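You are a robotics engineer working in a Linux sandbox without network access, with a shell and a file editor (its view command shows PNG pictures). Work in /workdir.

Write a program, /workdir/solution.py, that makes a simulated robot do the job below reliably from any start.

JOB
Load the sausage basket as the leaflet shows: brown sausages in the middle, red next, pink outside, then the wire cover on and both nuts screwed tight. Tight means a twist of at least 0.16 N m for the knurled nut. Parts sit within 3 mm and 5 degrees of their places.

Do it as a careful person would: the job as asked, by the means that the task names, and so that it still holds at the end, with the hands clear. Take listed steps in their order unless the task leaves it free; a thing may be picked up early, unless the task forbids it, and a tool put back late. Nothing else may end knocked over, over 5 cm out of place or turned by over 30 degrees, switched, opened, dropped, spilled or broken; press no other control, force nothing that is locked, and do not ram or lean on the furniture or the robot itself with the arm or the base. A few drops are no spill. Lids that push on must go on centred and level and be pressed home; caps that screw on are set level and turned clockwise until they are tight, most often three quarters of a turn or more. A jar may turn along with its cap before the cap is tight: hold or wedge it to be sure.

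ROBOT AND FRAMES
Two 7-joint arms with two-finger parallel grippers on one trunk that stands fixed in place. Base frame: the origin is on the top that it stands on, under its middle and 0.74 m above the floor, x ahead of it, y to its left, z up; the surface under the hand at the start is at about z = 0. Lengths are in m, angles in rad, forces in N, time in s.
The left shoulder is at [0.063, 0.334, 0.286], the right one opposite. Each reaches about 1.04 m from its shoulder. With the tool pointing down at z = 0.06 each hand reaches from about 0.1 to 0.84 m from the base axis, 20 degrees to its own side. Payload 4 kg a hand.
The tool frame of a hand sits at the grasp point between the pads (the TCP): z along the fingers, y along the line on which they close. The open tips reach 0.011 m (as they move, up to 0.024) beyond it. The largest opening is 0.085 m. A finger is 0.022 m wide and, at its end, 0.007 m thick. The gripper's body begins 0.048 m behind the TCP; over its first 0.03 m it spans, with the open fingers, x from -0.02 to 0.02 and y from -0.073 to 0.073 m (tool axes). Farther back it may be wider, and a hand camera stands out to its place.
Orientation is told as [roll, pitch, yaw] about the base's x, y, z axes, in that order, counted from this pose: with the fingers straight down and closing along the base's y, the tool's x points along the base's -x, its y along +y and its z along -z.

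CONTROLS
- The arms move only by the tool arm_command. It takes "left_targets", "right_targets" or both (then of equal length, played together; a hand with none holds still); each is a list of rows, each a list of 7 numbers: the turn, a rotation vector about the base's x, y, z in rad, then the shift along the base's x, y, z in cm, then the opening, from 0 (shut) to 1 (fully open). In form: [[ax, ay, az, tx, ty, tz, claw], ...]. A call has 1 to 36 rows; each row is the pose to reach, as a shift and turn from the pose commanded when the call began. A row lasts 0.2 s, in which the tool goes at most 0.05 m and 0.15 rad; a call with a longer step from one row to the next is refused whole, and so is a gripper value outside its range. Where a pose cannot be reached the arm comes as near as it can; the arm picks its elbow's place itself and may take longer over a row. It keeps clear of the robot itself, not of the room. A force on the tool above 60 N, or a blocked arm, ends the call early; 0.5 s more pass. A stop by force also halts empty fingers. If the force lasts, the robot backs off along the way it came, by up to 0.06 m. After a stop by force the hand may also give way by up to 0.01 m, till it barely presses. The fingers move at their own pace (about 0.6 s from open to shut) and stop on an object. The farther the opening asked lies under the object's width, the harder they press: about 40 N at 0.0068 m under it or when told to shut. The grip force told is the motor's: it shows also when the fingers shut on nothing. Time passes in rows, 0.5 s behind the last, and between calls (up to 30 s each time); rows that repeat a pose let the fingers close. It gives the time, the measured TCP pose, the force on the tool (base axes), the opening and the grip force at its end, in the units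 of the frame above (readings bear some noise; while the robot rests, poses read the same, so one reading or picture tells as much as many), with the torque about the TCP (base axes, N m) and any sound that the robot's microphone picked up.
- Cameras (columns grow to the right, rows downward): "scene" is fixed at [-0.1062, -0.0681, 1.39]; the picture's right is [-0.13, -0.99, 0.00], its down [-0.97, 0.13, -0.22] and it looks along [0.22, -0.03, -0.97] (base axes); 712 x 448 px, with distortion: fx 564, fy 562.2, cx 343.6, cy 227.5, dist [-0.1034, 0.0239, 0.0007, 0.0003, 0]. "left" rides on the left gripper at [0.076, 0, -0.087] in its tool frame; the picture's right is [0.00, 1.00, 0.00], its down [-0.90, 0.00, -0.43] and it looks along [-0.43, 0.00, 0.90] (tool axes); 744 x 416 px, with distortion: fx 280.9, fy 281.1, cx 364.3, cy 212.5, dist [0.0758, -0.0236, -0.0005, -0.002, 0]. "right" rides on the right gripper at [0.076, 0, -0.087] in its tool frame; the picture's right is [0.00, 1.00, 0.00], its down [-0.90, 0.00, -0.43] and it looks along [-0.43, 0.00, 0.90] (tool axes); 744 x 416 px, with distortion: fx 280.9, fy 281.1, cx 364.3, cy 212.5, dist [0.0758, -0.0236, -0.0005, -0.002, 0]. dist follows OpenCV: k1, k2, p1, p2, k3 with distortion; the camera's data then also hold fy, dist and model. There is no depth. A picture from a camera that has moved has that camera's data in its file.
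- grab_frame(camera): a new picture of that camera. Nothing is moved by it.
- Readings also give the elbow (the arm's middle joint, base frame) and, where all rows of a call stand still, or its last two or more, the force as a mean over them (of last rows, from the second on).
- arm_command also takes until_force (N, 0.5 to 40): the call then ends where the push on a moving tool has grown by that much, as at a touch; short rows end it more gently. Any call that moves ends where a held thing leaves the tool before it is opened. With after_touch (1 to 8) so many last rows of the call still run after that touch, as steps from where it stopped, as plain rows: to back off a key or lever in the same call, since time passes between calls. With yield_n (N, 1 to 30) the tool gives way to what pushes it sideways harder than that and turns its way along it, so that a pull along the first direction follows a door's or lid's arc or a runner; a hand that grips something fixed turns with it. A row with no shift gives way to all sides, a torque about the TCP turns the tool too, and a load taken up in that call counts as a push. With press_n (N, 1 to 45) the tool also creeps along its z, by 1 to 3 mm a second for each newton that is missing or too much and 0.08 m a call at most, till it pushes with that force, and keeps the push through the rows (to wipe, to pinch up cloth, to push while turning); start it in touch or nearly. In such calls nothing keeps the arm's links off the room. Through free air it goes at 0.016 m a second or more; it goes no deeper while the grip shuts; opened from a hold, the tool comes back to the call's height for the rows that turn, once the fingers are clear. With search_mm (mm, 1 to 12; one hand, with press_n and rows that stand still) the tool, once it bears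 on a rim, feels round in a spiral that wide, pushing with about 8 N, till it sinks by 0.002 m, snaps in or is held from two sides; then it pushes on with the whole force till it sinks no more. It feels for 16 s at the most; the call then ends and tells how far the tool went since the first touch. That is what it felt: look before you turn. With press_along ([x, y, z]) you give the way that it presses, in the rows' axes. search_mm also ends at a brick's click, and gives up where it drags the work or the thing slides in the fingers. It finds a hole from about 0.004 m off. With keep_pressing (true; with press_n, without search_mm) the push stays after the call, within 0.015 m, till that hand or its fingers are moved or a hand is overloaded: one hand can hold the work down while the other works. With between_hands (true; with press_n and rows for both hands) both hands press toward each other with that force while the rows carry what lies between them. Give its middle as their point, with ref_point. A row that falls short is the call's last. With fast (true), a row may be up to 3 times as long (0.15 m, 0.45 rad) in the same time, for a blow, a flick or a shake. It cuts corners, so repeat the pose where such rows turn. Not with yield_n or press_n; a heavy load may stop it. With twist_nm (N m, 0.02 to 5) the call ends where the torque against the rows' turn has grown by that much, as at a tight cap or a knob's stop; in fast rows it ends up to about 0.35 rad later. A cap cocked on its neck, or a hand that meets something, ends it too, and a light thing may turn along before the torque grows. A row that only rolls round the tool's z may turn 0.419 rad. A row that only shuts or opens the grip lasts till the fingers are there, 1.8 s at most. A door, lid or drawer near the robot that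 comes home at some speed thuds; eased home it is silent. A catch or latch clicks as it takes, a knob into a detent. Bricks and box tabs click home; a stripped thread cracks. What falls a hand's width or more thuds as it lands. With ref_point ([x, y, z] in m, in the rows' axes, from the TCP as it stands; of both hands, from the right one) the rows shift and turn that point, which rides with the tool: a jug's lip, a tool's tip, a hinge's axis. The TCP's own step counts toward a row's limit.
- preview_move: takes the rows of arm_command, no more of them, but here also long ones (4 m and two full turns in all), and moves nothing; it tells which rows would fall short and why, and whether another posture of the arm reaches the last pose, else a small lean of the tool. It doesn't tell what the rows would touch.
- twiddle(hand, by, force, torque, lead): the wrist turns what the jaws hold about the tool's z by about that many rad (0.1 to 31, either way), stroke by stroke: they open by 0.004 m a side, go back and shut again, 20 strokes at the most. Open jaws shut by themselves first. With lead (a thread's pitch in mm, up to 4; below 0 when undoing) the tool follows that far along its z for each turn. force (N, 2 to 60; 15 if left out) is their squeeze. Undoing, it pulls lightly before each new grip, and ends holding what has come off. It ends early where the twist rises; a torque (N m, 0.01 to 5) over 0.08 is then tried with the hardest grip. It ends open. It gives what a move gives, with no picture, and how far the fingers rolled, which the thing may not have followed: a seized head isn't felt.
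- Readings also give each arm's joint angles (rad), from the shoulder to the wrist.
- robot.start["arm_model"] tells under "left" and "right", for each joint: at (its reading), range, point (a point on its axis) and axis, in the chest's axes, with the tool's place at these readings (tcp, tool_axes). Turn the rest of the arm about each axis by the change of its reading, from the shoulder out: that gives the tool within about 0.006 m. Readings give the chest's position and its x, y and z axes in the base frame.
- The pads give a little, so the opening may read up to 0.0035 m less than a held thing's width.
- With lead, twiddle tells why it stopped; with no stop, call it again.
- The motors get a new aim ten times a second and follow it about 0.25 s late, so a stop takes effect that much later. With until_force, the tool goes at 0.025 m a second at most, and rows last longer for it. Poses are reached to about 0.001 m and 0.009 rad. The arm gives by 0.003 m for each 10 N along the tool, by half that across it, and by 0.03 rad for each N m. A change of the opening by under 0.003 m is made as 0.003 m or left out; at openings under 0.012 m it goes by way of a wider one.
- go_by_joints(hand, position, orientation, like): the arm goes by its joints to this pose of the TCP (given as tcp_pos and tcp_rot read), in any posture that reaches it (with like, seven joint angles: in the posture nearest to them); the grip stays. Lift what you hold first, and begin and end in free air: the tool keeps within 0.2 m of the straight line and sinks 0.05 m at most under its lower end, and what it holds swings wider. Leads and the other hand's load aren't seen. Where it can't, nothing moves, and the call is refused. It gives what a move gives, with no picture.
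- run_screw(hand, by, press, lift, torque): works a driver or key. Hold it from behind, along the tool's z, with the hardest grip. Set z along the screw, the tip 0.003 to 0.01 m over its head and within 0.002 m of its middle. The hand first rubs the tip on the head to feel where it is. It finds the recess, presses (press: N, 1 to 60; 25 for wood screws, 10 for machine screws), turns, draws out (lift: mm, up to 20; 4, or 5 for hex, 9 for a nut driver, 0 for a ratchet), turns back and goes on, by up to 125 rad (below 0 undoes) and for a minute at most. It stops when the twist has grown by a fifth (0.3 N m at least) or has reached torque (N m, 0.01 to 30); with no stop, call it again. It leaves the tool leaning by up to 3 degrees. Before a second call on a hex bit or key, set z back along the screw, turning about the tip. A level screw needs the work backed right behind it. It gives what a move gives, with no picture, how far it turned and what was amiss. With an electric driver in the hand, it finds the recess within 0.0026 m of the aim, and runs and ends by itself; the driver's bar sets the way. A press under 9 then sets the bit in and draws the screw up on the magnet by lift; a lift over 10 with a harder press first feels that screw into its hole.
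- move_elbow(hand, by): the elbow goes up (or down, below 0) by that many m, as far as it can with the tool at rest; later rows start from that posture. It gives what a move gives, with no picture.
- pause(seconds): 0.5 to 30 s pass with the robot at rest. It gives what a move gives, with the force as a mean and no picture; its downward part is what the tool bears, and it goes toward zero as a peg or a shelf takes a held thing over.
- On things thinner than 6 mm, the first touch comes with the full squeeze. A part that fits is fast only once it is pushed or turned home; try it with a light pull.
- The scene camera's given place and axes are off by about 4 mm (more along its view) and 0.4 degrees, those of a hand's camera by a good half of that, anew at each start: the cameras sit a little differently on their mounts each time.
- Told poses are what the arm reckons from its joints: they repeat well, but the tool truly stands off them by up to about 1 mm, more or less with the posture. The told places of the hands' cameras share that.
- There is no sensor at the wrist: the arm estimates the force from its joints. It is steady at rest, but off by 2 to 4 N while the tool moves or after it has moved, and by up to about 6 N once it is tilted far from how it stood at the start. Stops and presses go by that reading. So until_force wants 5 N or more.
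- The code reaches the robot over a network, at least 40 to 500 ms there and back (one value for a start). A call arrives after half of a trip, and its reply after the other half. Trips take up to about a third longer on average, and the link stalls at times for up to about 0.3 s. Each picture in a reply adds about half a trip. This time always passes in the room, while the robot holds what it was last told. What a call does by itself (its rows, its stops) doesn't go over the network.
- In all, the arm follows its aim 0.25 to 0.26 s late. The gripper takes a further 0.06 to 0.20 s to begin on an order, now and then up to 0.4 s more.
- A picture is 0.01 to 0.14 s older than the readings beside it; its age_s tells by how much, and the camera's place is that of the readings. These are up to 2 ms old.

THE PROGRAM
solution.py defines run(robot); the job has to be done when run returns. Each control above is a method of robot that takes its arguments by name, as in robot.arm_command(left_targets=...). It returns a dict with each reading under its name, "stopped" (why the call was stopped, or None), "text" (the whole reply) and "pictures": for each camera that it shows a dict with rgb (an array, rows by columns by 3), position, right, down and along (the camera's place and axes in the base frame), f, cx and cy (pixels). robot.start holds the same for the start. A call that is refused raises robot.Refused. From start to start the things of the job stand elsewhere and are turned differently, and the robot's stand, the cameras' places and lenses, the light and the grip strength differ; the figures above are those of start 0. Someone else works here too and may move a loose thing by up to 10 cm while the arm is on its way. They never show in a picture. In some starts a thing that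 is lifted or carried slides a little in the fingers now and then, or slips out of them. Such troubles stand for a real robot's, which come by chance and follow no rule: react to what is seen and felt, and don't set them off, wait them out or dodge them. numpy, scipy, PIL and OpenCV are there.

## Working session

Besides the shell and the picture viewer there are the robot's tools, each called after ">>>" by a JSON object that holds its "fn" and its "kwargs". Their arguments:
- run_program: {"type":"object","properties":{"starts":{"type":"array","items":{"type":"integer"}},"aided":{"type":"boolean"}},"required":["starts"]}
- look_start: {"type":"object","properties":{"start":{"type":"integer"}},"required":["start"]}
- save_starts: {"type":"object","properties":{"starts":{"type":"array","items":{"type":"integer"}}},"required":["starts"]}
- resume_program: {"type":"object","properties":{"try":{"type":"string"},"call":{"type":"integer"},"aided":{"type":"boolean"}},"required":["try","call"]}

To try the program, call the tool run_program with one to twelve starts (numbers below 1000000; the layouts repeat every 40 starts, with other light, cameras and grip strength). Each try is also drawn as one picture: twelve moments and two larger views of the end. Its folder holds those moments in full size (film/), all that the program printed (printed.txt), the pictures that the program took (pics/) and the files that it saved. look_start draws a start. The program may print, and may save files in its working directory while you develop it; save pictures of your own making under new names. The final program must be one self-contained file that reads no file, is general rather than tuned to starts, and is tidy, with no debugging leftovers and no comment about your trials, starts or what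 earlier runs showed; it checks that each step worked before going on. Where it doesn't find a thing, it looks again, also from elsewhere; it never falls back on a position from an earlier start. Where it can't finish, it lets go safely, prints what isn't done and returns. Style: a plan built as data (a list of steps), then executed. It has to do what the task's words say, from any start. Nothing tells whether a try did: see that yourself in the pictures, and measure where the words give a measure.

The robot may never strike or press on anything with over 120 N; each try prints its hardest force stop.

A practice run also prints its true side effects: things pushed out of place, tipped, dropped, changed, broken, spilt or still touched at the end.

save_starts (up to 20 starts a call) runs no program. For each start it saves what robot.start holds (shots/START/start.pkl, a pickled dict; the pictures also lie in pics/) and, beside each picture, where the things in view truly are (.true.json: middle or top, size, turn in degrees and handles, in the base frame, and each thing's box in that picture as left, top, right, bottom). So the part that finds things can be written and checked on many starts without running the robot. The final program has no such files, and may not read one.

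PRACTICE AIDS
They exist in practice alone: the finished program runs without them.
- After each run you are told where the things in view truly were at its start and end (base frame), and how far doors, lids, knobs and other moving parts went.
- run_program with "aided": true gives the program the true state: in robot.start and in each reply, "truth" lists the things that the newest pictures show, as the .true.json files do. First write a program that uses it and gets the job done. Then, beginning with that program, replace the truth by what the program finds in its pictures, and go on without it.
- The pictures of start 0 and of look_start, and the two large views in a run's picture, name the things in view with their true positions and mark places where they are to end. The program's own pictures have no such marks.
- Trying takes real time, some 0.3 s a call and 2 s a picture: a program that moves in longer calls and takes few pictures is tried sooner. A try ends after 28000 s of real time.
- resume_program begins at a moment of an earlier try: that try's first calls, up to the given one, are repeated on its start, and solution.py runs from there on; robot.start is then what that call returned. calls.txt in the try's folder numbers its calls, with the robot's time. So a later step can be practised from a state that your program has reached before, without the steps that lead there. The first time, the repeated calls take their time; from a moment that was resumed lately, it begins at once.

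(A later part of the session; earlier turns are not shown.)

View /workdir/tmp/g.png

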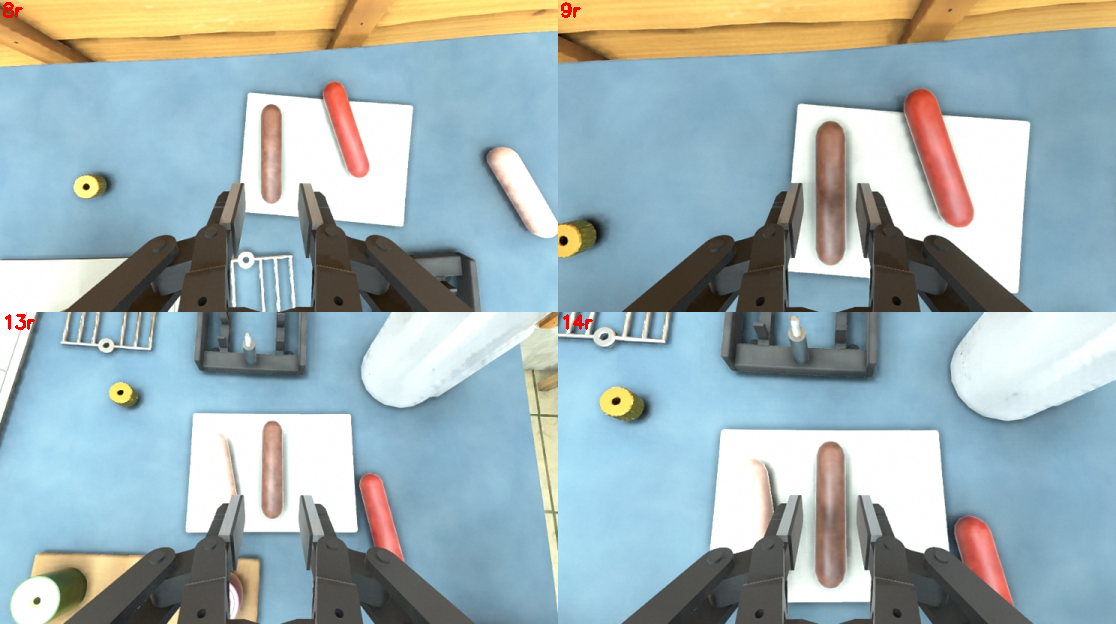

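```bash
cd /workdir; cat b.sh build.sh; ls; wc -l src/*; cat src/a_head.py src/b_arm.py
```

```text
#!/bin/bash
cd /workdir; ./build.sh a_head b_arm c_things d_view e_table f_body g_job dev_truth dev_log && python -c "import solution"
#!/bin/bash
cd /workdir/src; for f in "$@"; do cat $f.py; done > ../solution.py
b.sh
build.sh
pics
runs
shots
solution.py
src
src_bak4
start0
tmp
tools
    103 src/a_head.py
    176 src/b_arm.py
    179 src/c_things.py
    255 src/d_view.py
     65 src/dev_log.py
     43 src/dev_table.py
     13 src/dev_truth.py
    295 src/e_table.py
     20 src/exp3.py
     22 src/exp4.py
     20 src/exp5.py
     18 src/exp6.py
     94 src/f_body.py
    501 src/g_job.py
     37 src/kin0.py
      0 src/old
   1841 total
"""Load the sausage basket: brown, red and pink sausages, then the wire cover, then both nuts.

Lengths are in m and angles in rad. A pose is a 4 x 4 matrix in the base frame.
"""
import itertools
from collections import Counter
from dataclasses import dataclass

import cv2
import numpy as np
from scipy import ndimage
from scipy.spatial.transform import Rotation

HANDS = ("left", "right")
X, Y, Z = np.eye(3)
DOWN = np.diag([-1.0, 1.0, -1.0])
FULL_OPENING = 0.085
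STIFFNESS = 3300    # of an arm along its tool, N / m

# The parts, in their own frames: x along their length, z up.
SAUSAGE_RADIUS, SAUSAGE_HALF = 0.0115, 0.0414
NUT_HEIGHT, NUT_LEAD, START_TURN = 0.016, 0.001, 0.5
STUD_X, STUD_SHOULDER, STUD_TOP = 0.127, 0.0395, 0.052
BOARD, SLOT_Z, HANDLE_Z = 0.008, 0.026, 0.035
STARTED_NUT_Z, TIGHT_NUT_Z = 0.057, 0.0515
SAUSAGES = ("brown", "red", "pink")


class Trouble(Exception):
    """A step did not work this time."""


# ---------------------------------------------------------------- geometry

def turn(axis, angle):
    """Rotation matrices about the coordinate axis 0, 1 or 2."""
    i, j = (axis + 1) % 3, (axis + 2) % 3
    m = np.zeros(np.shape(angle) + (3, 3))
    m[..., axis, axis] = 1
    m[..., i, i] = m[..., j, j] = np.cos(angle)
    m[..., j, i] = np.sin(angle)
    m[..., i, j] = -m[..., j, i]
    return m


def pose(position=(0, 0, 0), axes=np.eye(3)):
    m = np.eye(4)
    m[:3, :3], m[:3, 3] = axes, position
    return m


def flat(x, y, z, yaw):
    return pose((x, y, z), turn(2, yaw))


def shifted(frame, by):
    return pose(frame[:3, 3] + by, frame[:3, :3])


def carry(frame, points):
    return np.asarray(points, float) @ frame[:3, :3].T + frame[:3, 3]


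def inverse(frame):
    return pose(-frame[:3, 3] @ frame[:3, :3], frame[:3, :3].T)


def heading(frame):
    return np.arctan2(frame[1, 0], frame[0, 0])


def wrap(angle, period=2 * np.pi):
    return (angle + period / 2) % period - period / 2


def norm(vectors):
    return np.linalg.norm(vectors, axis=-1)


def unit(vectors):
    return vectors / (norm(vectors)[..., None] + 1e-12)


def box(frame, low, high, radius=0.0):
    """A solid: the box between two corners in a frame, swollen by a radius."""
    low, high = np.array(low, float), np.array(high, float)
    return carry(frame, (low + high) / 2), frame[:3, :3], (high - low) / 2, radius


def rod(start, end, radius):
    along = np.subtract(end, start)
    axes = np.linalg.svd(along[None])[2].T
    return np.add(start, end) / 2, axes, X * norm(along) / 2, radius


def distance(points, solids):
    """From each point to the nearest of the solids; below zero inside one."""
    nearest = np.ones(points.shape[:-1])
    for centre, axes, half, radius in solids:
        over = np.abs((points - centre) @ axes) - half
        nearest = np.minimum(nearest, norm(np.maximum(over, 0)) + np.minimum(over.max(-1), 0) - radius)
    return nearest


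# ---------------------------------------------------------------- the robot's shape

def finger_reach(opening):
    """How far the finger tips stand out beyond the TCP."""
    return np.sqrt(0.057 ** 2 - (opening / 2 - 0.0063) ** 2) - 0.033


def hand_balls(opening):
    """The hand as balls (x, y, z, radius) in the tool frame."""
    tip, half = finger_reach(opening), opening / 2
    balls = [(0, 0, -0.072, 0.03), (0, 0, -0.11, 0.042), (0, 0, -0.16, 0.048), (0, 0, -0.21, 0.05),
             (0.08, 0, -0.095, 0.03), (0.05, 0.025, -0.165, 0.028), (0.05, -0.025, -0.165, 0.028)]
    for side in (1, -1):
        balls += [(0, side * (0.034 + 0.4 * half), -0.066, 0.024), (0, side * (half + 0.014), tip - 0.057, 0.018),
                  (0, side * (half + 0.008), tip - 0.036, 0.012), (0, side * (half + 0.008), tip - 0.023, 0.007)]
        balls += [(x, side * (half + 0.0035), tip - z, 0.004) for x in (-0.007, 0.007) for z in (0.004, 0.016)]
    return np.array(balls)


class Arm:
    """Kinematics of one arm; all methods take many postures at once."""
    UPPER, FORE, HAND = 0.4208, 0.3143, 0.3095
    LOW = np.array([-3.054, -2.199, -3.054, 0.035, -3.054, -2.042, -3.054])
    HIGH = np.array([3.054, 2.199, 3.054, 2.531, 3.054, 2.042, 3.054])
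    RADII = np.array([0.05, 0.055, 0.07, 0.05, 0.045, 0.045, 0.062, 0.048])

    def __init__(self, hand):
        side = 1 if hand == "left" else -1
        self.shoulder = np.array([0.06, 0.33 * side, 0.2859])
        self.offsets = 0.0117 * side, -0.0128 * side
        self.signs = np.array([-side, 1, side, 1, side, 1, side])
        self.column = rod(self.shoulder * (1, 1, 0), self.shoulder, 0.05)

    def forward(self, joints):
        """Shoulder, elbow, wrist, TCP and the tool's axes."""
        t = np.moveaxis(joints * self.signs, -1, 0)
        first = turn(2, t[0]) @ turn(1, t[1])
        upper = first @ turn(2, t[2])
        fore = upper @ turn(1, t[3])
        tool = fore @ turn(2, t[4]) @ turn(1, t[5]) @ turn(2, t[6] + np.pi)
        shoulder = self.shoulder + self.offsets[0] * first[..., 1]
        elbow = shoulder + self.UPPER * upper[..., 2] + self.offsets[1] * upper[..., 1]
        wrist = elbow + self.FORE * fore[..., 2]
        return shoulder, elbow, wrist, wrist + self.HAND * tool[..., 2], tool

    def tool(self, joints):
        return pose(*self.forward(joints)[3:])

    def stretch(self, tool):
        """From the shoulder to the wrist."""
        return carry(tool, -self.HAND * Z) - self.shoulder

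    def solve(self, tool):
        """The postures that reach a pose, finely spaced along the first joint."""
        reach, side = self.stretch(tool), self.offsets[1]
        t0 = np.arctan2(reach[1], reach[0]) + np.linspace(-1.6, 1.6, 129)
        u = reach @ turn(2, t0) - self.offsets[0] * Y
        bend = (norm(u) ** 2 - side ** 2 - self.UPPER ** 2 - self.FORE ** 2) / (2 * self.UPPER * self.FORE)
        t3 = np.arccos(np.clip(bend, -1, 1))
        out, up = self.FORE * np.sin(t3), self.UPPER + self.FORE * bend
        swivel = u[:, 1] / np.hypot(out, side)
        real = (abs(bend) < 1) & (abs(swivel) < 1)
        t2 = np.arcsin(np.clip(swivel, -1, 1)) - np.arctan2(side, out)
        t1 = np.arctan2(u[:, 0], u[:, 2]) - np.arctan2(out * np.cos(t2) - side * np.sin(t2), up)
        m = np.swapaxes(turn(2, t0) @ turn(1, t1) @ turn(2, t2) @ turn(1, t3), 1, 2) @ tool[:3, :3]
        t4, t5 = np.arctan2(m[:, 1, 2], m[:, 0, 2]), np.arccos(np.clip(m[:, 2, 2], -1, 1))
        t6 = np.arctan2(m[:, 2, 1], -m[:, 2, 0]) - np.pi
        joints = wrap(np.stack([t0, t1, t2, t3, t4, t5, t6], 1)[real]) * self.signs
        return joints[self.slack(joints) > 0.1]

    def slack(self, joints):
        return np.minimum(joints - self.LOW, self.HIGH - joints).min(-1)

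    def balls(self, joints):
        """The middles of balls of RADII along the links, then the TCP and the tool's axes."""
        shoulder, elbow, wrist, tcp, axes = self.forward(joints)
        points = [shoulder + (elbow - shoulder) * f for f in (0.5, 0.75, 1)]
        points += [elbow + (wrist - elbow) * f for f in (0.25, 0.5, 0.75, 1)] + [wrist + 0.055 * axes[..., 2]]
        return np.stack(points, -2), tcp, axes

    def solids(self, joints):
        shoulder, elbow, wrist, tcp, axes = self.forward(joints)
        tool = pose(tcp, axes)
        return [rod(shoulder, elbow, 0.065), rod(elbow, wrist, 0.06), rod(wrist, carry(tool, -0.1 * Z), 0.05),
                box(tool, (0, -0.045, -0.17), (0.07, 0.045, -0.07), 0.03),
                box(tool, (0, -0.045, -0.07), (0, 0.045, 0.005), 0.022)]


ARMS = {hand: Arm(hand) for hand in HANDS}
TRUNK = [arm.column for arm in ARMS.values()] + [
    rod((0, 0, 0), (0, 0, 0.07), 0.052), rod((0.01, 0, 0.09), (-0.05, 0, 0.12), 0.04),
    rod((0, 0, 0.09), (-0.2, 0, 0.75), 0.035), rod((-0.15, 0.03, 0.83), (-0.15, -0.03, 0.83), 0.11)]


def rest_postures(edge):
    """The arms fold back out of the way; with the fence close by, the right one stays in front and goes high."""
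    right = [-0.3, -0.8, -0.25, 1.45, 0, 1.85, 0] if edge < -0.405 else [0.6, 0.25, 0.25, 0.8, 0, 1.75, 0]
    return {"left": np.array([-0.5, -0.35, 0, 1.45, 0, 1.7, 0]), "right": np.array(right)}


class Space:
    """The room that one arm has, given the tall things, the other arm and what the hand holds."""
    TRAVEL_HEIGHT = 0.085

    def __init__(self, hand, tall, other_joints, opening, load=()):
        self.arm, other = ARMS[hand], other_hand(hand)
        self.solids = tall + TRUNK + [(*solid[:3], solid[3] + 0.015) for solid in ARMS[other].solids(other_joints)]
        self.opening, self.balls = opening, np.vstack([hand_balls(opening), *load])

    def hand_gap(self, tool, small=()):
        points = carry(tool, self.balls[:, :3])
        return (np.minimum(distance(points, self.solids + list(small)), points[:, 2]) - self.balls[:, 3]).min()

    def link_gap(self, joints):
        points, tcp, axes = self.arm.balls(joints)
        gap = np.minimum(distance(points, self.solids), points[..., 2] - self.TRAVEL_HEIGHT) - Arm.RADII
        camera = tcp + axes @ (0.06, 0, -0.12)
        return np.minimum(gap.min(-1), norm(points[..., :3, :] - camera[..., None, :]).min(-1) - 0.13)

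    def travel_gap(self, joints):
        """Clearance on the way, where the hand stays above the things on the table."""
        tcp, axes = self.arm.forward(joints)[3:]
        points = tcp[..., None, :] + self.balls[:, :3] @ np.swapaxes(axes, -1, -2)
        gap = np.minimum(distance(points, self.solids), points[..., 2] - self.TRAVEL_HEIGHT) - self.balls[:, 3]
        return np.minimum(gap.min(-1), self.link_gap(joints))

    def posture(self, tools, leap=0.7):
        """The easiest posture for the first pose from which the others follow: (strain, joints) or None."""
        if not all(0.25 < norm(self.arm.stretch(tool)) < 0.72 for tool in tools):
            return None
        for count, tool in enumerate(tools):
            joints = self.arm.solve(tool)
            gap = self.link_gap(joints)
            joints, gap = joints[gap > 0.012], gap[gap > 0.012]
            if not len(joints):
                return None
            strain = (20 * np.maximum(0.07 - gap, 0) + 2 * np.maximum(0.4 - self.arm.slack(joints), 0)
                      + 2 * np.maximum(0.7 - joints[:, 3], 0) + 2 * np.maximum(0.5 - abs(joints[:, 5]), 0)
                      + 0.3 * joints[:, 2] ** 2 + 2 * np.maximum(-0.6 - joints[:, 1], 0))
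            if count == 0:
                first, last, worst = joints, joints, strain
                continue
            steps = abs(last[:, None] - joints).max(-1)
            nearest = norm(last[:, None] - joints).argmin(1)
            worst = np.maximum(worst, strain[nearest]) + 99 * (steps[np.arange(len(last)), nearest] > leap)
            last = joints[nearest]
        return (worst.min(), first[worst.argmin()]) if worst.min() < 99 else None

    def route(self, start, goal, random):
        """Postures from start to goal with clear straight joint moves between them."""
        ends = self.travel_gap(np.array([start, goal]))

        def clear(a, b):
            way = np.linspace(a, b, int(abs(b - a).max() / 0.03) + 2)
            least = np.minimum(ends[0] - 0.002 + 0.03 * norm(way - start), ends[1] - 0.002 + 0.03 * norm(way - goal))
            return bool((self.travel_gap(way) > np.minimum(least, 0.02)).all())

        if clear(start, goal):
            return [goal]
        for spread in (0.15, 0.3, 0.5, 0.8):
            vias = start + (goal - start) * random.random((400, 1)) + random.normal(0, spread, (400, 7))
            vias = vias[(self.arm.slack(vias) > 0.1) & (self.travel_gap(vias) > 0.035)]
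            outs = [via for via in vias[np.argsort(norm(vias - start))][:40] if clear(start, via)]
            ins = [via for via in vias[np.argsort(norm(vias - goal))][:40] if clear(via, goal)]
            pairs = sorted(itertools.product(outs, ins),
                           key=lambda p: norm(p[0] - start) + norm(p[1] - p[0]) + norm(goal - p[1]))
            for out, into in pairs[:60]:
                if clear(out, into):
                    return [into, goal] if clear(start, into) else [out, goal] if clear(out, goal) else [out, into, goal]
        raise Trouble("no clear way for the arm")


def other_hand(hand):
    return HANDS[1 - HANDS.index(hand)]
wc: src/old: Is a directory
```

```bash
cd /workdir; cat src/c_things.py src/d_view.py
```

```text
# ---------------------------------------------------------------- things, and ways to take them

BASKET_BARS = [bar for side in (1, -1) for bar in (
    ((-0.137, side * 0.060 - 0.003, 0.004), (0.137, side * 0.060 + 0.003, 0.022)),
    ((side * 0.127 - 0.010, -0.057, 0.004), (side * 0.127 + 0.010, 0.057, 0.0125)),
    ((-0.117, side * 0.033 - 0.005, 0.004), (0.117, side * 0.033 + 0.005, 0.0135)))]
WIRE_RADIUS = 0.00125
COVER_WIRES = ([((-0.127, y, 0.002), (0.127, y, 0.002)) for y in (0.0501, 0.0331, 0.0161, -0.0161, -0.0331, -0.0501)]
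               + [((x, -0.05, 0.006), (x, 0.05, 0.006)) for x in (0.04, -0.04)]
               + [((x, y, 0.0026), (x, 5 * y, 0.0026)) for x in (0.127, -0.127) for y in (0.01, -0.01)])


@dataclass(eq=False)
class Thing:
    """Sausages and nuts have their frame in the middle, basket and cover at the underside."""
    kind: str
    frame: np.ndarray
    turned: float = None    # how far a nut is screwed on, once its thread has caught
    tight: bool = False
    doubt: float = 0.01     # how far off the frame may be
    seen: bool = False      # whether the newest picture showed it
    held: bool = False
    placed: bool = False    # whether the inspections found it in its seat
    offsets: tuple = ()     # how far from its seat each of them saw it
    colours: tuple = ()     # what each clear look took a sausage for
    lost: bool = False

    @property
    def place(self):
        return self.frame[:3, 3]

    def solids(self):
        frame = self.frame
        if self.kind in SAUSAGES:
            return [box(frame, -SAUSAGE_HALF * X, SAUSAGE_HALF * X, SAUSAGE_RADIUS)]
        if self.kind == "nut":
            return [box(frame, (-0.005, -0.005, -0.001), (0.005, 0.005, 0.001), 0.007)]
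        if self.kind == "cover":
            return [box(frame, (-0.13, -0.052, 0), (0.13, 0.052, 0.003)),
                    box(frame, (-0.05, -0.009, 0.006), (0.05, 0.009, 0.043))]
        return ([box(frame, *bar) for bar in BASKET_BARS]
                + [box(frame, (-0.117, y - 0.005, 0), (0.117, y + 0.005, 0.027)) for y in (0.033, -0.033)]
                + [box(frame, (x, 0, 0), (x, 0, top - radius), radius)
                   for x in (STUD_X, -STUD_X) for top, radius in ((STUD_SHOULDER, 0.007), (STUD_TOP, 0.003))])

    def blinds(self):
        """The solids that hide what lies behind them."""
        if self.kind != "cover":
            return self.solids()
        return self.solids()[1:] + [box(self.frame, *np.sort(wire, 0), WIRE_RADIUS) for wire in COVER_WIRES]


@dataclass(eq=False)
class Goal:
    """Where a thing is to go: a frame on another thing or, without one, on the table."""
    seat: np.ndarray
    base: Thing = None

    @property
    def frame(self):
        return self.base.frame @ self.seat if self.base else self.seat


@dataclass
class Grip:
    """How the fingers take one kind of thing."""
    width: float        # the opening that reads when it is held
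    squeeze: float      # the opening to ask for
    ready: float        # the opening on the way down
    release: float      # the opening that lets it go
    middle: float       # the height in the thing's frame that the fingers aim at
    depth: float        # how far below that the tips go
    floor: float        # how far below that a corner of the tips may go
    yaws: tuple
    rolls: tuple
    shifts: tuple
    outline: list       # the thing as balls, in its frame

    def tool(self, pitch, shift=0.0):
        """The tool's pose in the thing's frame."""
        axes = turn(1, pitch) @ DOWN
        depth = min(self.depth, self.floor - 0.011 * abs(np.sin(pitch)))
        tip = np.array([shift, 0, self.middle]) + axes[:, 2] * depth / np.cos(pitch)
        return pose(tip - finger_reach(self.width) * axes[:, 2], axes)

    def load(self, in_hand):
        """The held thing as balls in the tool frame."""
        balls = np.array(self.outline, float)
        return [np.column_stack([carry(in_hand, balls[:, :3]), balls[:, 3]])]


GRIPS = dict.fromkeys(SAUSAGES, Grip(
    0.0223, 0.0195, 0.034, 0.029, 0.0, 0.0065, 0.009, (0, np.pi), (0, 0.15, -0.15, 0.3, -0.3), (0, 0.013, -0.013),
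    [(x, 0, 0, SAUSAGE_RADIUS) for x in np.linspace(-SAUSAGE_HALF, SAUSAGE_HALF, 5)]))
GRIPS["cover"] = Grip(
    0.018, 0.0, 0.04, 0.034, HANDLE_Z, 0.012, 0.016, (0, np.pi), (0,), (0,),
    [(x, y, 0.003, 0.003) for x in np.linspace(-0.134, 0.134, 7) for y in (-0.05, 0.05)])
GRIPS["nut"] = Grip(
    0.0248, 0.0, 0.04, 0.033, 0.0, 0.004, 0.006, tuple(np.arange(12) * np.pi / 6), (0,), (0,),
    [(0, 0, 0, 0.008)])
PITCHES = (0, 0.15, -0.15, 0.3, -0.3, 0.45, -0.45, 0.6, -0.6, 0.8, -0.8)
SKEWS = ((0.0, None), (0.45, 0.055), (0.9, 0.08))   # wide fingers set askew turn a sausage their way as they shut
NEAR, HOVER = 0.028, 0.075


def approach(tool):
    """The poses from which a hand comes to a tool pose: from afar along its fingers, then straight down."""
    near = shifted(tool, NEAR * Z)
    return [shifted(near, -HOVER * tool[:3, 2]), near, tool]


@dataclass
class Reach:
    """A way to bring a hand to a frame: the frame is turned by `variant`, and the tool stands at `tool` in that."""
    cost: float
    target: object
    variant: np.ndarray
    tool: np.ndarray
    joints: np.ndarray
    opening: float
    sweep: float

    def tool_at(self, frame):
        return frame @ self.variant @ self.tool


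def screwed(tool, centre, angle):
    """A tool pose turned clockwise about the upright through a point, going down with the thread."""
    axes = turn(2, -angle)
    return pose(centre - axes @ centre - Z * NUT_LEAD * angle / (2 * np.pi), axes) @ tool


def easiest_reach(space, targets, tool, variants, start, bound=np.inf, sweep=0.0):
    """Of (target, frame, small solids) and (cost, variant), the cheapest Reach under the bound, or None.

    With a sweep, the hand must also be able to turn that far about the target.
    """
    best = None
    for (cost, variant), (target, frame, small) in itertools.product(variants, targets):
        tools = approach(frame @ variant @ tool)
        tools += [screwed(tools[2], frame[:3, 3], a) for a in np.linspace(0, sweep, int(np.ceil(sweep / 0.5)) + 1)[1:]]
        if cost >= bound or not all(0.25 < norm(space.arm.stretch(t)) < 0.72 for t in tools):
            continue
        gap = min(space.hand_gap(t) for t in tools[:2] + tools[3:])
        fit = min(space.hand_gap(t, small) for t in tools[2:]) if gap > 0.008 else -1
        if fit < -0.007 or space.hand_gap(tools[2]) < -0.0005:
            continue
        cost += 30 * max(0.025 - gap, 0) + 400 * max(0.001 - fit, 0)
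        found = space.posture(tools) if cost < bound else None
        if found:
            cost += found[0] + 0.03 * norm(found[1] - start)
            if cost < bound:
                best, bound = Reach(cost, target, variant, tool, found[1], space.opening, sweep), cost
    return best


def variants_of(yaws, rolls, fingers=None, floor=1.0):
    """The turns of a frame that serve alike, with their costs. Fingers (balls) are raised till they are above the floor."""
    variants = []
    for roll, yaw in itertools.product(rolls, yaws):
        axes = turn(2, yaw) @ turn(0, roll)
        lift = 0 if fingers is None else max((fingers[:, 3] - fingers[:, :3] @ axes[2]).max() - floor, 0)
        variants.append((3 * abs(roll) + 500 * lift, pose(lift * Z, axes)))
    return variants


def leaflet_solid(frame, half_width=0.21):
    """A leaflet that leans back from the middle of its front foot."""
    return box(frame @ pose(axes=turn(1, np.pi / 6)), (0, -half_width, -0.05), (0.15, half_width, 0.305))


def tall_things(edge, leaflet):
    """Fence, leaflets and the next job's gear; a leaflet that is not yet seen may stand anywhere at the back."""
    room = np.eye(4)
    return [box(room, (-2, -3, -1), (2, edge - 0.02, 3)), box(room, (0.9, -3, -1), (2, 3, 3)),
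            box(room, (0.1, edge + 0.94, -1), (2, 3, 0.25)), leaflet_solid(flat(0.44, edge + 1.18, 0, 0), 0.4),
            leaflet_solid(flat(0.44, edge + 0.4, 0, 0), 0.4) if leaflet is None else leaflet_solid(leaflet)]



# ---------------------------------------------------------------- pictures

def ramp(values, zero, one):
    return np.clip((values - zero) / (one - zero), 0, 1)


def grid(xs, ys, z):
    return np.stack(np.broadcast_arrays(xs[:, None], ys, z), -1)


def struck(eye, points, solids, margin=0.0, beyond=0.0):
    """Which sight lines to the points, or that much farther, pass through one of the solids."""
    hit = np.zeros(points.shape[:-1], bool)
    lengths = norm(points - eye)
    for centre, axes, half, radius in solids:
        start, way = (eye - centre) @ axes, (points - eye) @ axes / lengths[..., None] + 1e-9
        near = -start / way - (half + radius + margin) / abs(way)
        far = -start / way + (half + radius + margin) / abs(way)
        hit |= np.maximum(near.max(-1), 0) < np.minimum(far.min(-1), lengths + beyond)
    return hit


class Camera:
    """A lens at a place; its frame has x to the picture's right, y down and z along the view."""

    def __init__(self, picture, frame=None):
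        axes = np.column_stack([picture[name] for name in ("right", "down", "along")])
        self.frame = pose(picture["position"], axes) if frame is None else frame
        self.focus, self.centre = np.array([picture["f"], picture["fy"]]), np.array([picture["cx"], picture["cy"]])
        self.lens, self.size = picture["dist"], np.array(picture["rgb"].shape[1::-1])

    @property
    def eye(self):
        return self.frame[:3, 3]

    def project(self, points):
        """Pixels; what lies far outside of the picture gets a pixel outside of it."""
        local = carry(inverse(self.frame), points)
        plane = local[..., :2] / np.maximum(local[..., 2:], 1e-3)
        x, y, square = plane[..., 0], plane[..., 1], (plane ** 2).sum(-1)
        k1, k2, p1, p2, k3 = self.lens
        bent = plane * (1 + square * (k1 + square * (k2 + square * k3)))[..., None]
        bent += np.stack([2 * p1 * x * y + p2 * (square + 2 * x * x), 2 * p2 * x * y + p1 * (square + 2 * y * y)], -1)
        wide = np.sqrt(square) > 1.1 * norm(self.size / 2 / self.focus)
        return np.where(wide[..., None], -99.0, bent * self.focus + self.centre)

    def sees(self, points, blinds, margin=0.0):
        seen = (abs(self.project(points) - self.size / 2) < self.size / 2 - 5).all(-1)
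        seen[seen] = ~struck(self.eye, points[seen], blinds, margin)
        return seen


class View(Camera):
    """A picture, with how much each pixel looks like each material. Colours are judged against the blue table."""

    def __init__(self, picture, frame=None):
        super().__init__(picture, frame)
        self.rgb = cv2.GaussianBlur(picture["rgb"].astype(np.float32), (0, 0), 0.5)
        logs = np.log(self.rgb + 10)
        tones = np.dstack([logs[..., 0] - logs[..., 1], logs[..., 1] - logs[..., 2], logs.mean(-1)])
        ground = grid(np.arange(-0.06, 0.7, 0.01), np.arange(-0.9, 0.6, 0.01), 0.0)
        samples = self.sample(tones, self.project(ground[self.sees(ground, []) & (unit(self.eye - ground)[..., 2] > 0.4)]))
        samples = samples if len(samples) > 100 else tones[::8, ::8].reshape(-1, 3)
        samples = samples[samples[:, 2] > np.percentile(samples[:, 2], 90) - 1.2]
        warmth = samples[:, :2].sum(1)
        table = np.median(samples[warmth < np.percentile(warmth, 10) + 0.08], 0)
        self.tones = tones - table.astype(np.float32) + np.float32([-0.19, -0.11, 0])
        red, yellow, light = np.moveaxis(self.tones, -1, 0)
        blue = ramp(red + yellow, -0.08, -0.22)
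        self.materials = {
            "table": blue,
            "pink": np.dstack([ramp(red, -0.05, 0.07), 3 * ramp(red, -0.1, 0.12)]) * ramp(yellow - red, 0.25, 0.1)[..., None],
            "brown": np.dstack([ramp(red, 0.05, 0.15), 2 * ramp(red, -0.1, 0.25)]),
            "red": ramp(red, 0.12, 0.35),
            "brass": np.dstack([5 * np.maximum(yellow - np.maximum(red, 0) / 3 - 0.05, 0) * np.exp(light),
                                2 * light * ramp(yellow - np.maximum(red, 0), -0.02, 0.04) * (1 - blue)]),
            "dark": (1 - blue) * ramp(light, 0.1, -0.2) * ramp(red, 0.15, 0.07),
            "pale": (1 - blue) * ramp(light, -0.3, 0.05) * ramp(red, 0.2, 0.1)}

    @staticmethod
    def sample(image, pixels):
        rows = pixels.astype(np.float32).reshape(-1, pixels.shape[-2], 2)
        values = cv2.remap(image, rows, None, cv2.INTER_LINEAR, borderMode=cv2.BORDER_REPLICATE) if rows.size else image[:0]
        return values.reshape(pixels.shape[:-1] + image.shape[2:])

    def edges(self, material, pixels, depth):
        """Along rows of pixels half a pixel apart: how clearly the material, judged over `depth` of them, ends at each."""
        slope = norm(np.gradient(self.sample(self.rgb, pixels), axis=1)) * 2
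        sharp = (slope / (ndimage.maximum_filter1d(slope, 2 * depth + 1, axis=1) + 1e-3)) ** 4
        if material is None:
            return sharp * ramp(slope, 2, 14)
        side = np.r_[np.ones(depth - 1) / (depth - 1), 0]
        signs = np.atleast_3d(self.sample(self.materials[material], pixels))
        step = ndimage.correlate1d(signs, np.r_[side, 0, -side[::-1]], axis=1).max(-1)
        return sharp * ramp(slope, 1, 5) * ramp(ndimage.maximum_filter1d(step, 3, axis=1), 0.05, 0.45)


# ---------------------------------------------------------------- outlines
# An outline is an array with three vectors for each of its points: place, direction, and the way out of the thing.

def straight(start, end, out, spacing=0.004):
    count = int(norm(np.subtract(end, start)) / spacing) + 2
    places = np.linspace(start, end, 2 * count + 1)[1::2]
    return np.stack(np.broadcast_arrays(places, unit(np.subtract(end, start)), unit(np.array(out, float))), 1)


def circle(centre, radius, axis=Z, count=28):
    first = unit(np.cross(axis, X if abs(axis[0]) < 0.7 else Y))
    angles = np.linspace(0, 2 * np.pi, count, endpoint=False)[:, None]
    out = first * np.cos(angles) + np.cross(axis, first) * np.sin(angles)
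    return np.stack([centre + abs(radius) * out, np.cross(axis, out), np.sign(radius) * out], 1)


def rod_outline(eye, start, end, radius, spacing=0.004):
    along = unit(np.subtract(end, start))
    toward = eye - start - along * ((eye - start) @ along)
    lean = min(radius / (norm(toward) + 1e-9), 1)
    outs = [lean * unit(toward) + side * np.sqrt(1 - lean ** 2) * np.cross(along, unit(toward)) for side in (1, -1)]
    return np.vstack([straight(start + radius * out, end + radius * out, out, spacing) for out in outs])


def bar_outline(eye, low, high):
    """The edges of a box between a face that shows and one that does not."""
    corners, parts = np.array([low, high]), []
    shows = [eye < corners[0], eye > corners[1]]
    for along, first, second in itertools.product(range(3), (0, 1), (0, 1)):
        i, j = (along + 1) % 3, (along + 2) % 3
        if shows[first][i] != shows[second][j]:
            ends, out = corners.copy(), np.zeros(3)
            ends[:, i], ends[:, j], out[[i, j]] = corners[first, i], corners[second, j], (first - 0.5, second - 0.5)
            parts.append(straight(*ends, out, 0.005))
    return np.vstack(parts)


def sausage_outline(eye):
    radius = 0.97 * SAUSAGE_RADIUS
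    parts = [rod_outline(eye, -SAUSAGE_HALF * X, SAUSAGE_HALF * X, radius)]
    for end in (SAUSAGE_HALF * X, -SAUSAGE_HALF * X):
        lean, toward = radius / norm(eye - end), unit(eye - end)
        rim = circle(end + radius * lean * toward, radius * np.sqrt(1 - lean ** 2), toward)
        parts.append(rim[(rim[:, 0] - end) @ end > 0])
    return np.vstack(parts)


def nut_outline(eye):
    """The top's rim and bore, and the near side of the knurl's lower rim."""
    lower = circle(-0.0022 * Z, 0.0119)
    return np.vstack([circle(0.008 * Z, 0.01185), circle(0.008 * Z, -0.00345, count=14),
                      lower[((eye - lower[:, 0]) * lower[:, 2]).sum(1) > 0]])


def cover_outline(eye):
    wires = [rod_outline(eye, np.array(start), np.array(end), WIRE_RADIUS, 0.008) for start, end in COVER_WIRES]
    eyelets = [circle(np.array([x, 0, 0.003]), r, count=n) for x in (STUD_X, -STUD_X) for r, n in ((0.0092, 28), (-0.0038, 14))]
    return np.vstack(wires + eyelets)


def basket_outline(eye):
    edges = np.vstack([bar_outline(eye, *bar) for bar in BASKET_BARS])
    beside = edges[:, 0] + 0.001 * edges[:, 2]
    return edges[~struck(eye, beside, Thing("basket", np.eye(4)).solids(), beyond=1.0)]


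def leaflet_outline(eye):
    up = turn(1, np.pi / 6) @ Z * 0.3
    return np.vstack([straight(-0.21 * Y, 0.21 * Y, -X - Z, 0.01)]
                     + [straight(y * Y, y * Y + up, y * Y, 0.01) for y in (0.21, -0.21)])


THICKNESS = {"pink": 0.005, "brown": 0.004, "red": 0.004, "brass": 0.0015, "dark": 0.002, "pale": 0.001, None: 0.001}
EDGE_BIAS = 0.5     # pixels by which all edges of a thing may seem moved outward


@dataclass
class Match:
    frame: np.ndarray
    share: float = 0.0      # how much of the outline is in sight
    agreement: float = 0.0  # how well that part lies on edges of the picture
    doubt: float = 1.0      # how far off that may still leave the thing's ends


def moved(frame, by):
    return frame @ pose(by[:3], Rotation.from_rotvec(by[3:6]).as_matrix())


def match(view, outline, material, frame, spread, blinds, reach=0.008):
    """Moves a frame, within the spread of its three shifts and three turns, till its outline lies on the picture's edges."""
    stiffness, total = np.diag(np.r_[spread, EDGE_BIAS] ** -2), np.zeros(7)
    for width in (reach, reach / 3, 0.0):
        line = outline(carry(inverse(frame), view.eye))
        seen = view.sees(carry(frame, line[:, 0]), blinds, 0.001)
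        if seen.sum() < 12:
            return Match(frame)
        places, along, out = np.moveaxis(line[seen], 1, 0)
        pixels = view.project(carry(frame, places))
        flows = np.stack([view.project(carry(frame, places + 1e-5 * axis)) - pixels for axis in np.eye(3)], -1) / 1e-5
        normals = unit(np.einsum("nij,nj->ni", flows, along) @ [[0, 1], [-1, 0]])
        normals *= np.sign(np.einsum("ni,nij,nj->n", normals, flows, out))[:, None]
        gains = np.einsum("ni,nij->nj", normals, flows)
        slopes = np.column_stack([gains, np.cross(places, gains), np.ones(len(gains))])
        first = np.clip(width / 2 * norm(gains), 1.2, 14)
        depth = int(np.clip(2 * THICKNESS[material] * np.median(norm(gains)), 3, 18))
        offsets = np.arange(-int(5 * first.max()) - depth, int(5 * first.max()) + depth + 1) / 2
        edges = view.edges(material, pixels[:, None] + offsets[:, None] * normals[:, None], depth)
        step = np.zeros(7)
        for narrowing in (1, 1, 0.7, 0.7, 0.5, 0.5):
            blur = np.maximum(first * narrowing, 0.9)
            pull = edges * np.exp(-0.5 * ((offsets - (slopes @ step)[:, None]) / blur[:, None]) ** 2)
            targets = pull @ offsets / (pull.sum(1) + 1e-9)
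            weights = 0.4 * pull.sum(1) / (pull.sum(1) + 1) / blur ** 2
            step = np.linalg.solve(slopes.T * weights @ slopes + stiffness, slopes.T * weights @ targets - stiffness @ total)
        frame, total = moved(frame, step), total + np.r_[step[:6], 0]
    found = (edges * np.exp(-0.5 * ((offsets - (slopes @ step)[:, None]) / np.maximum(0.0006 * norm(gains), 1)[:, None]) ** 2)).max(1)
    sides = np.maximum(unit(gains[:, :2]) @ [[1, -1, 0, 0], [0, 0, 1, -1]], 0) ** 2
    agreement = np.prod((found @ sides + found.mean()) / (sides.sum(0) + 1)) ** 0.25
    errors = np.sqrt(np.diag(np.linalg.inv(0.4 * slopes.T @ slopes + stiffness)))
    doubt = np.hypot(max(*errors[:2], errors[5] * abs(line[:, 0, 0]).max()), 0.004 * norm(frame[:3, 3] - view.eye))
    return Match(frame, seen.mean(), agreement, doubt)


def pad_outline(opening):
    """The clear edges of both finger pads, in the tool frame."""
    tip, parts = finger_reach(opening), []
    for side in (1, -1):
        for start, end, out in (((-11, 0, -6), (-11, 0, -34), -X), ((4, 0, 0), (-4, 0, 0), Z), ((11, 1, -3), (11, 6, -3), Z),
                                ((11, 2, -37.5), (11, 6, -37.5), -Z), ((11, 7, -5), (11, 7, -35), Y),
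                                ((11, 1.5, -5), (11, 1.5, -35), -Y)):
            ends = (np.array([start, end]) / 1000 + (0, opening / 2, tip)) * (1, side, 1)
            parts.append(straight(*ends, out * (1, side, 1), 0.002))
    return np.vstack(parts)


def finger_blinds(tool, opening):
    """What a hand's own palm and fingers hide from its camera."""
    tip, half, blinds = finger_reach(opening), opening / 2, [box(tool, (-0.02, -0.04, -0.1), (0.02, 0.04, -0.05))]
    for side in (1, -1):
        own = tool @ pose((0, side * half, tip), np.diag([1, side, 1]))
        blinds += [box(own, (-0.01, 0.0012, -0.06), (0.01, 0.007, -0.002)),
                   box(own, (-0.007, 0.007, -0.06), (0.007, 0.016, -0.016)),
                   box(own, (-0.014, 0.002, -0.08), (0.014, 0.02, -0.046))]
        knuckle, joint = carry(own, (0, 0.022, -0.056)), carry(tool, (0, side * 0.054, -0.075))
        blinds += [rod(knuckle + x * tool[:3, 0], joint + x * tool[:3, 0], 0.009) for x in (0.006, -0.006)]
    return blinds


def true_mount(picture, tool, opening):
    """The camera's frame on its tool, corrected by where the finger pads show; None if they are not made out."""
    view = View(picture)
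    told = inverse(view.frame) @ tool
    pads = pad_outline(opening) @ told[:3, :3].T + np.outer((1, 0, 0), told[:3, 3])
    best = max((match(view, lambda eye: pads, None, shifted(view.frame, view.frame[:3, :2] @ step), [0.004] * 6, [], 0.005)
                for step in itertools.product((0, 0.003, -0.003), repeat=2)), key=lambda found: found.agreement)
    return inverse(best.frame @ told) @ view.frame if best.agreement > 0.65 else None
```

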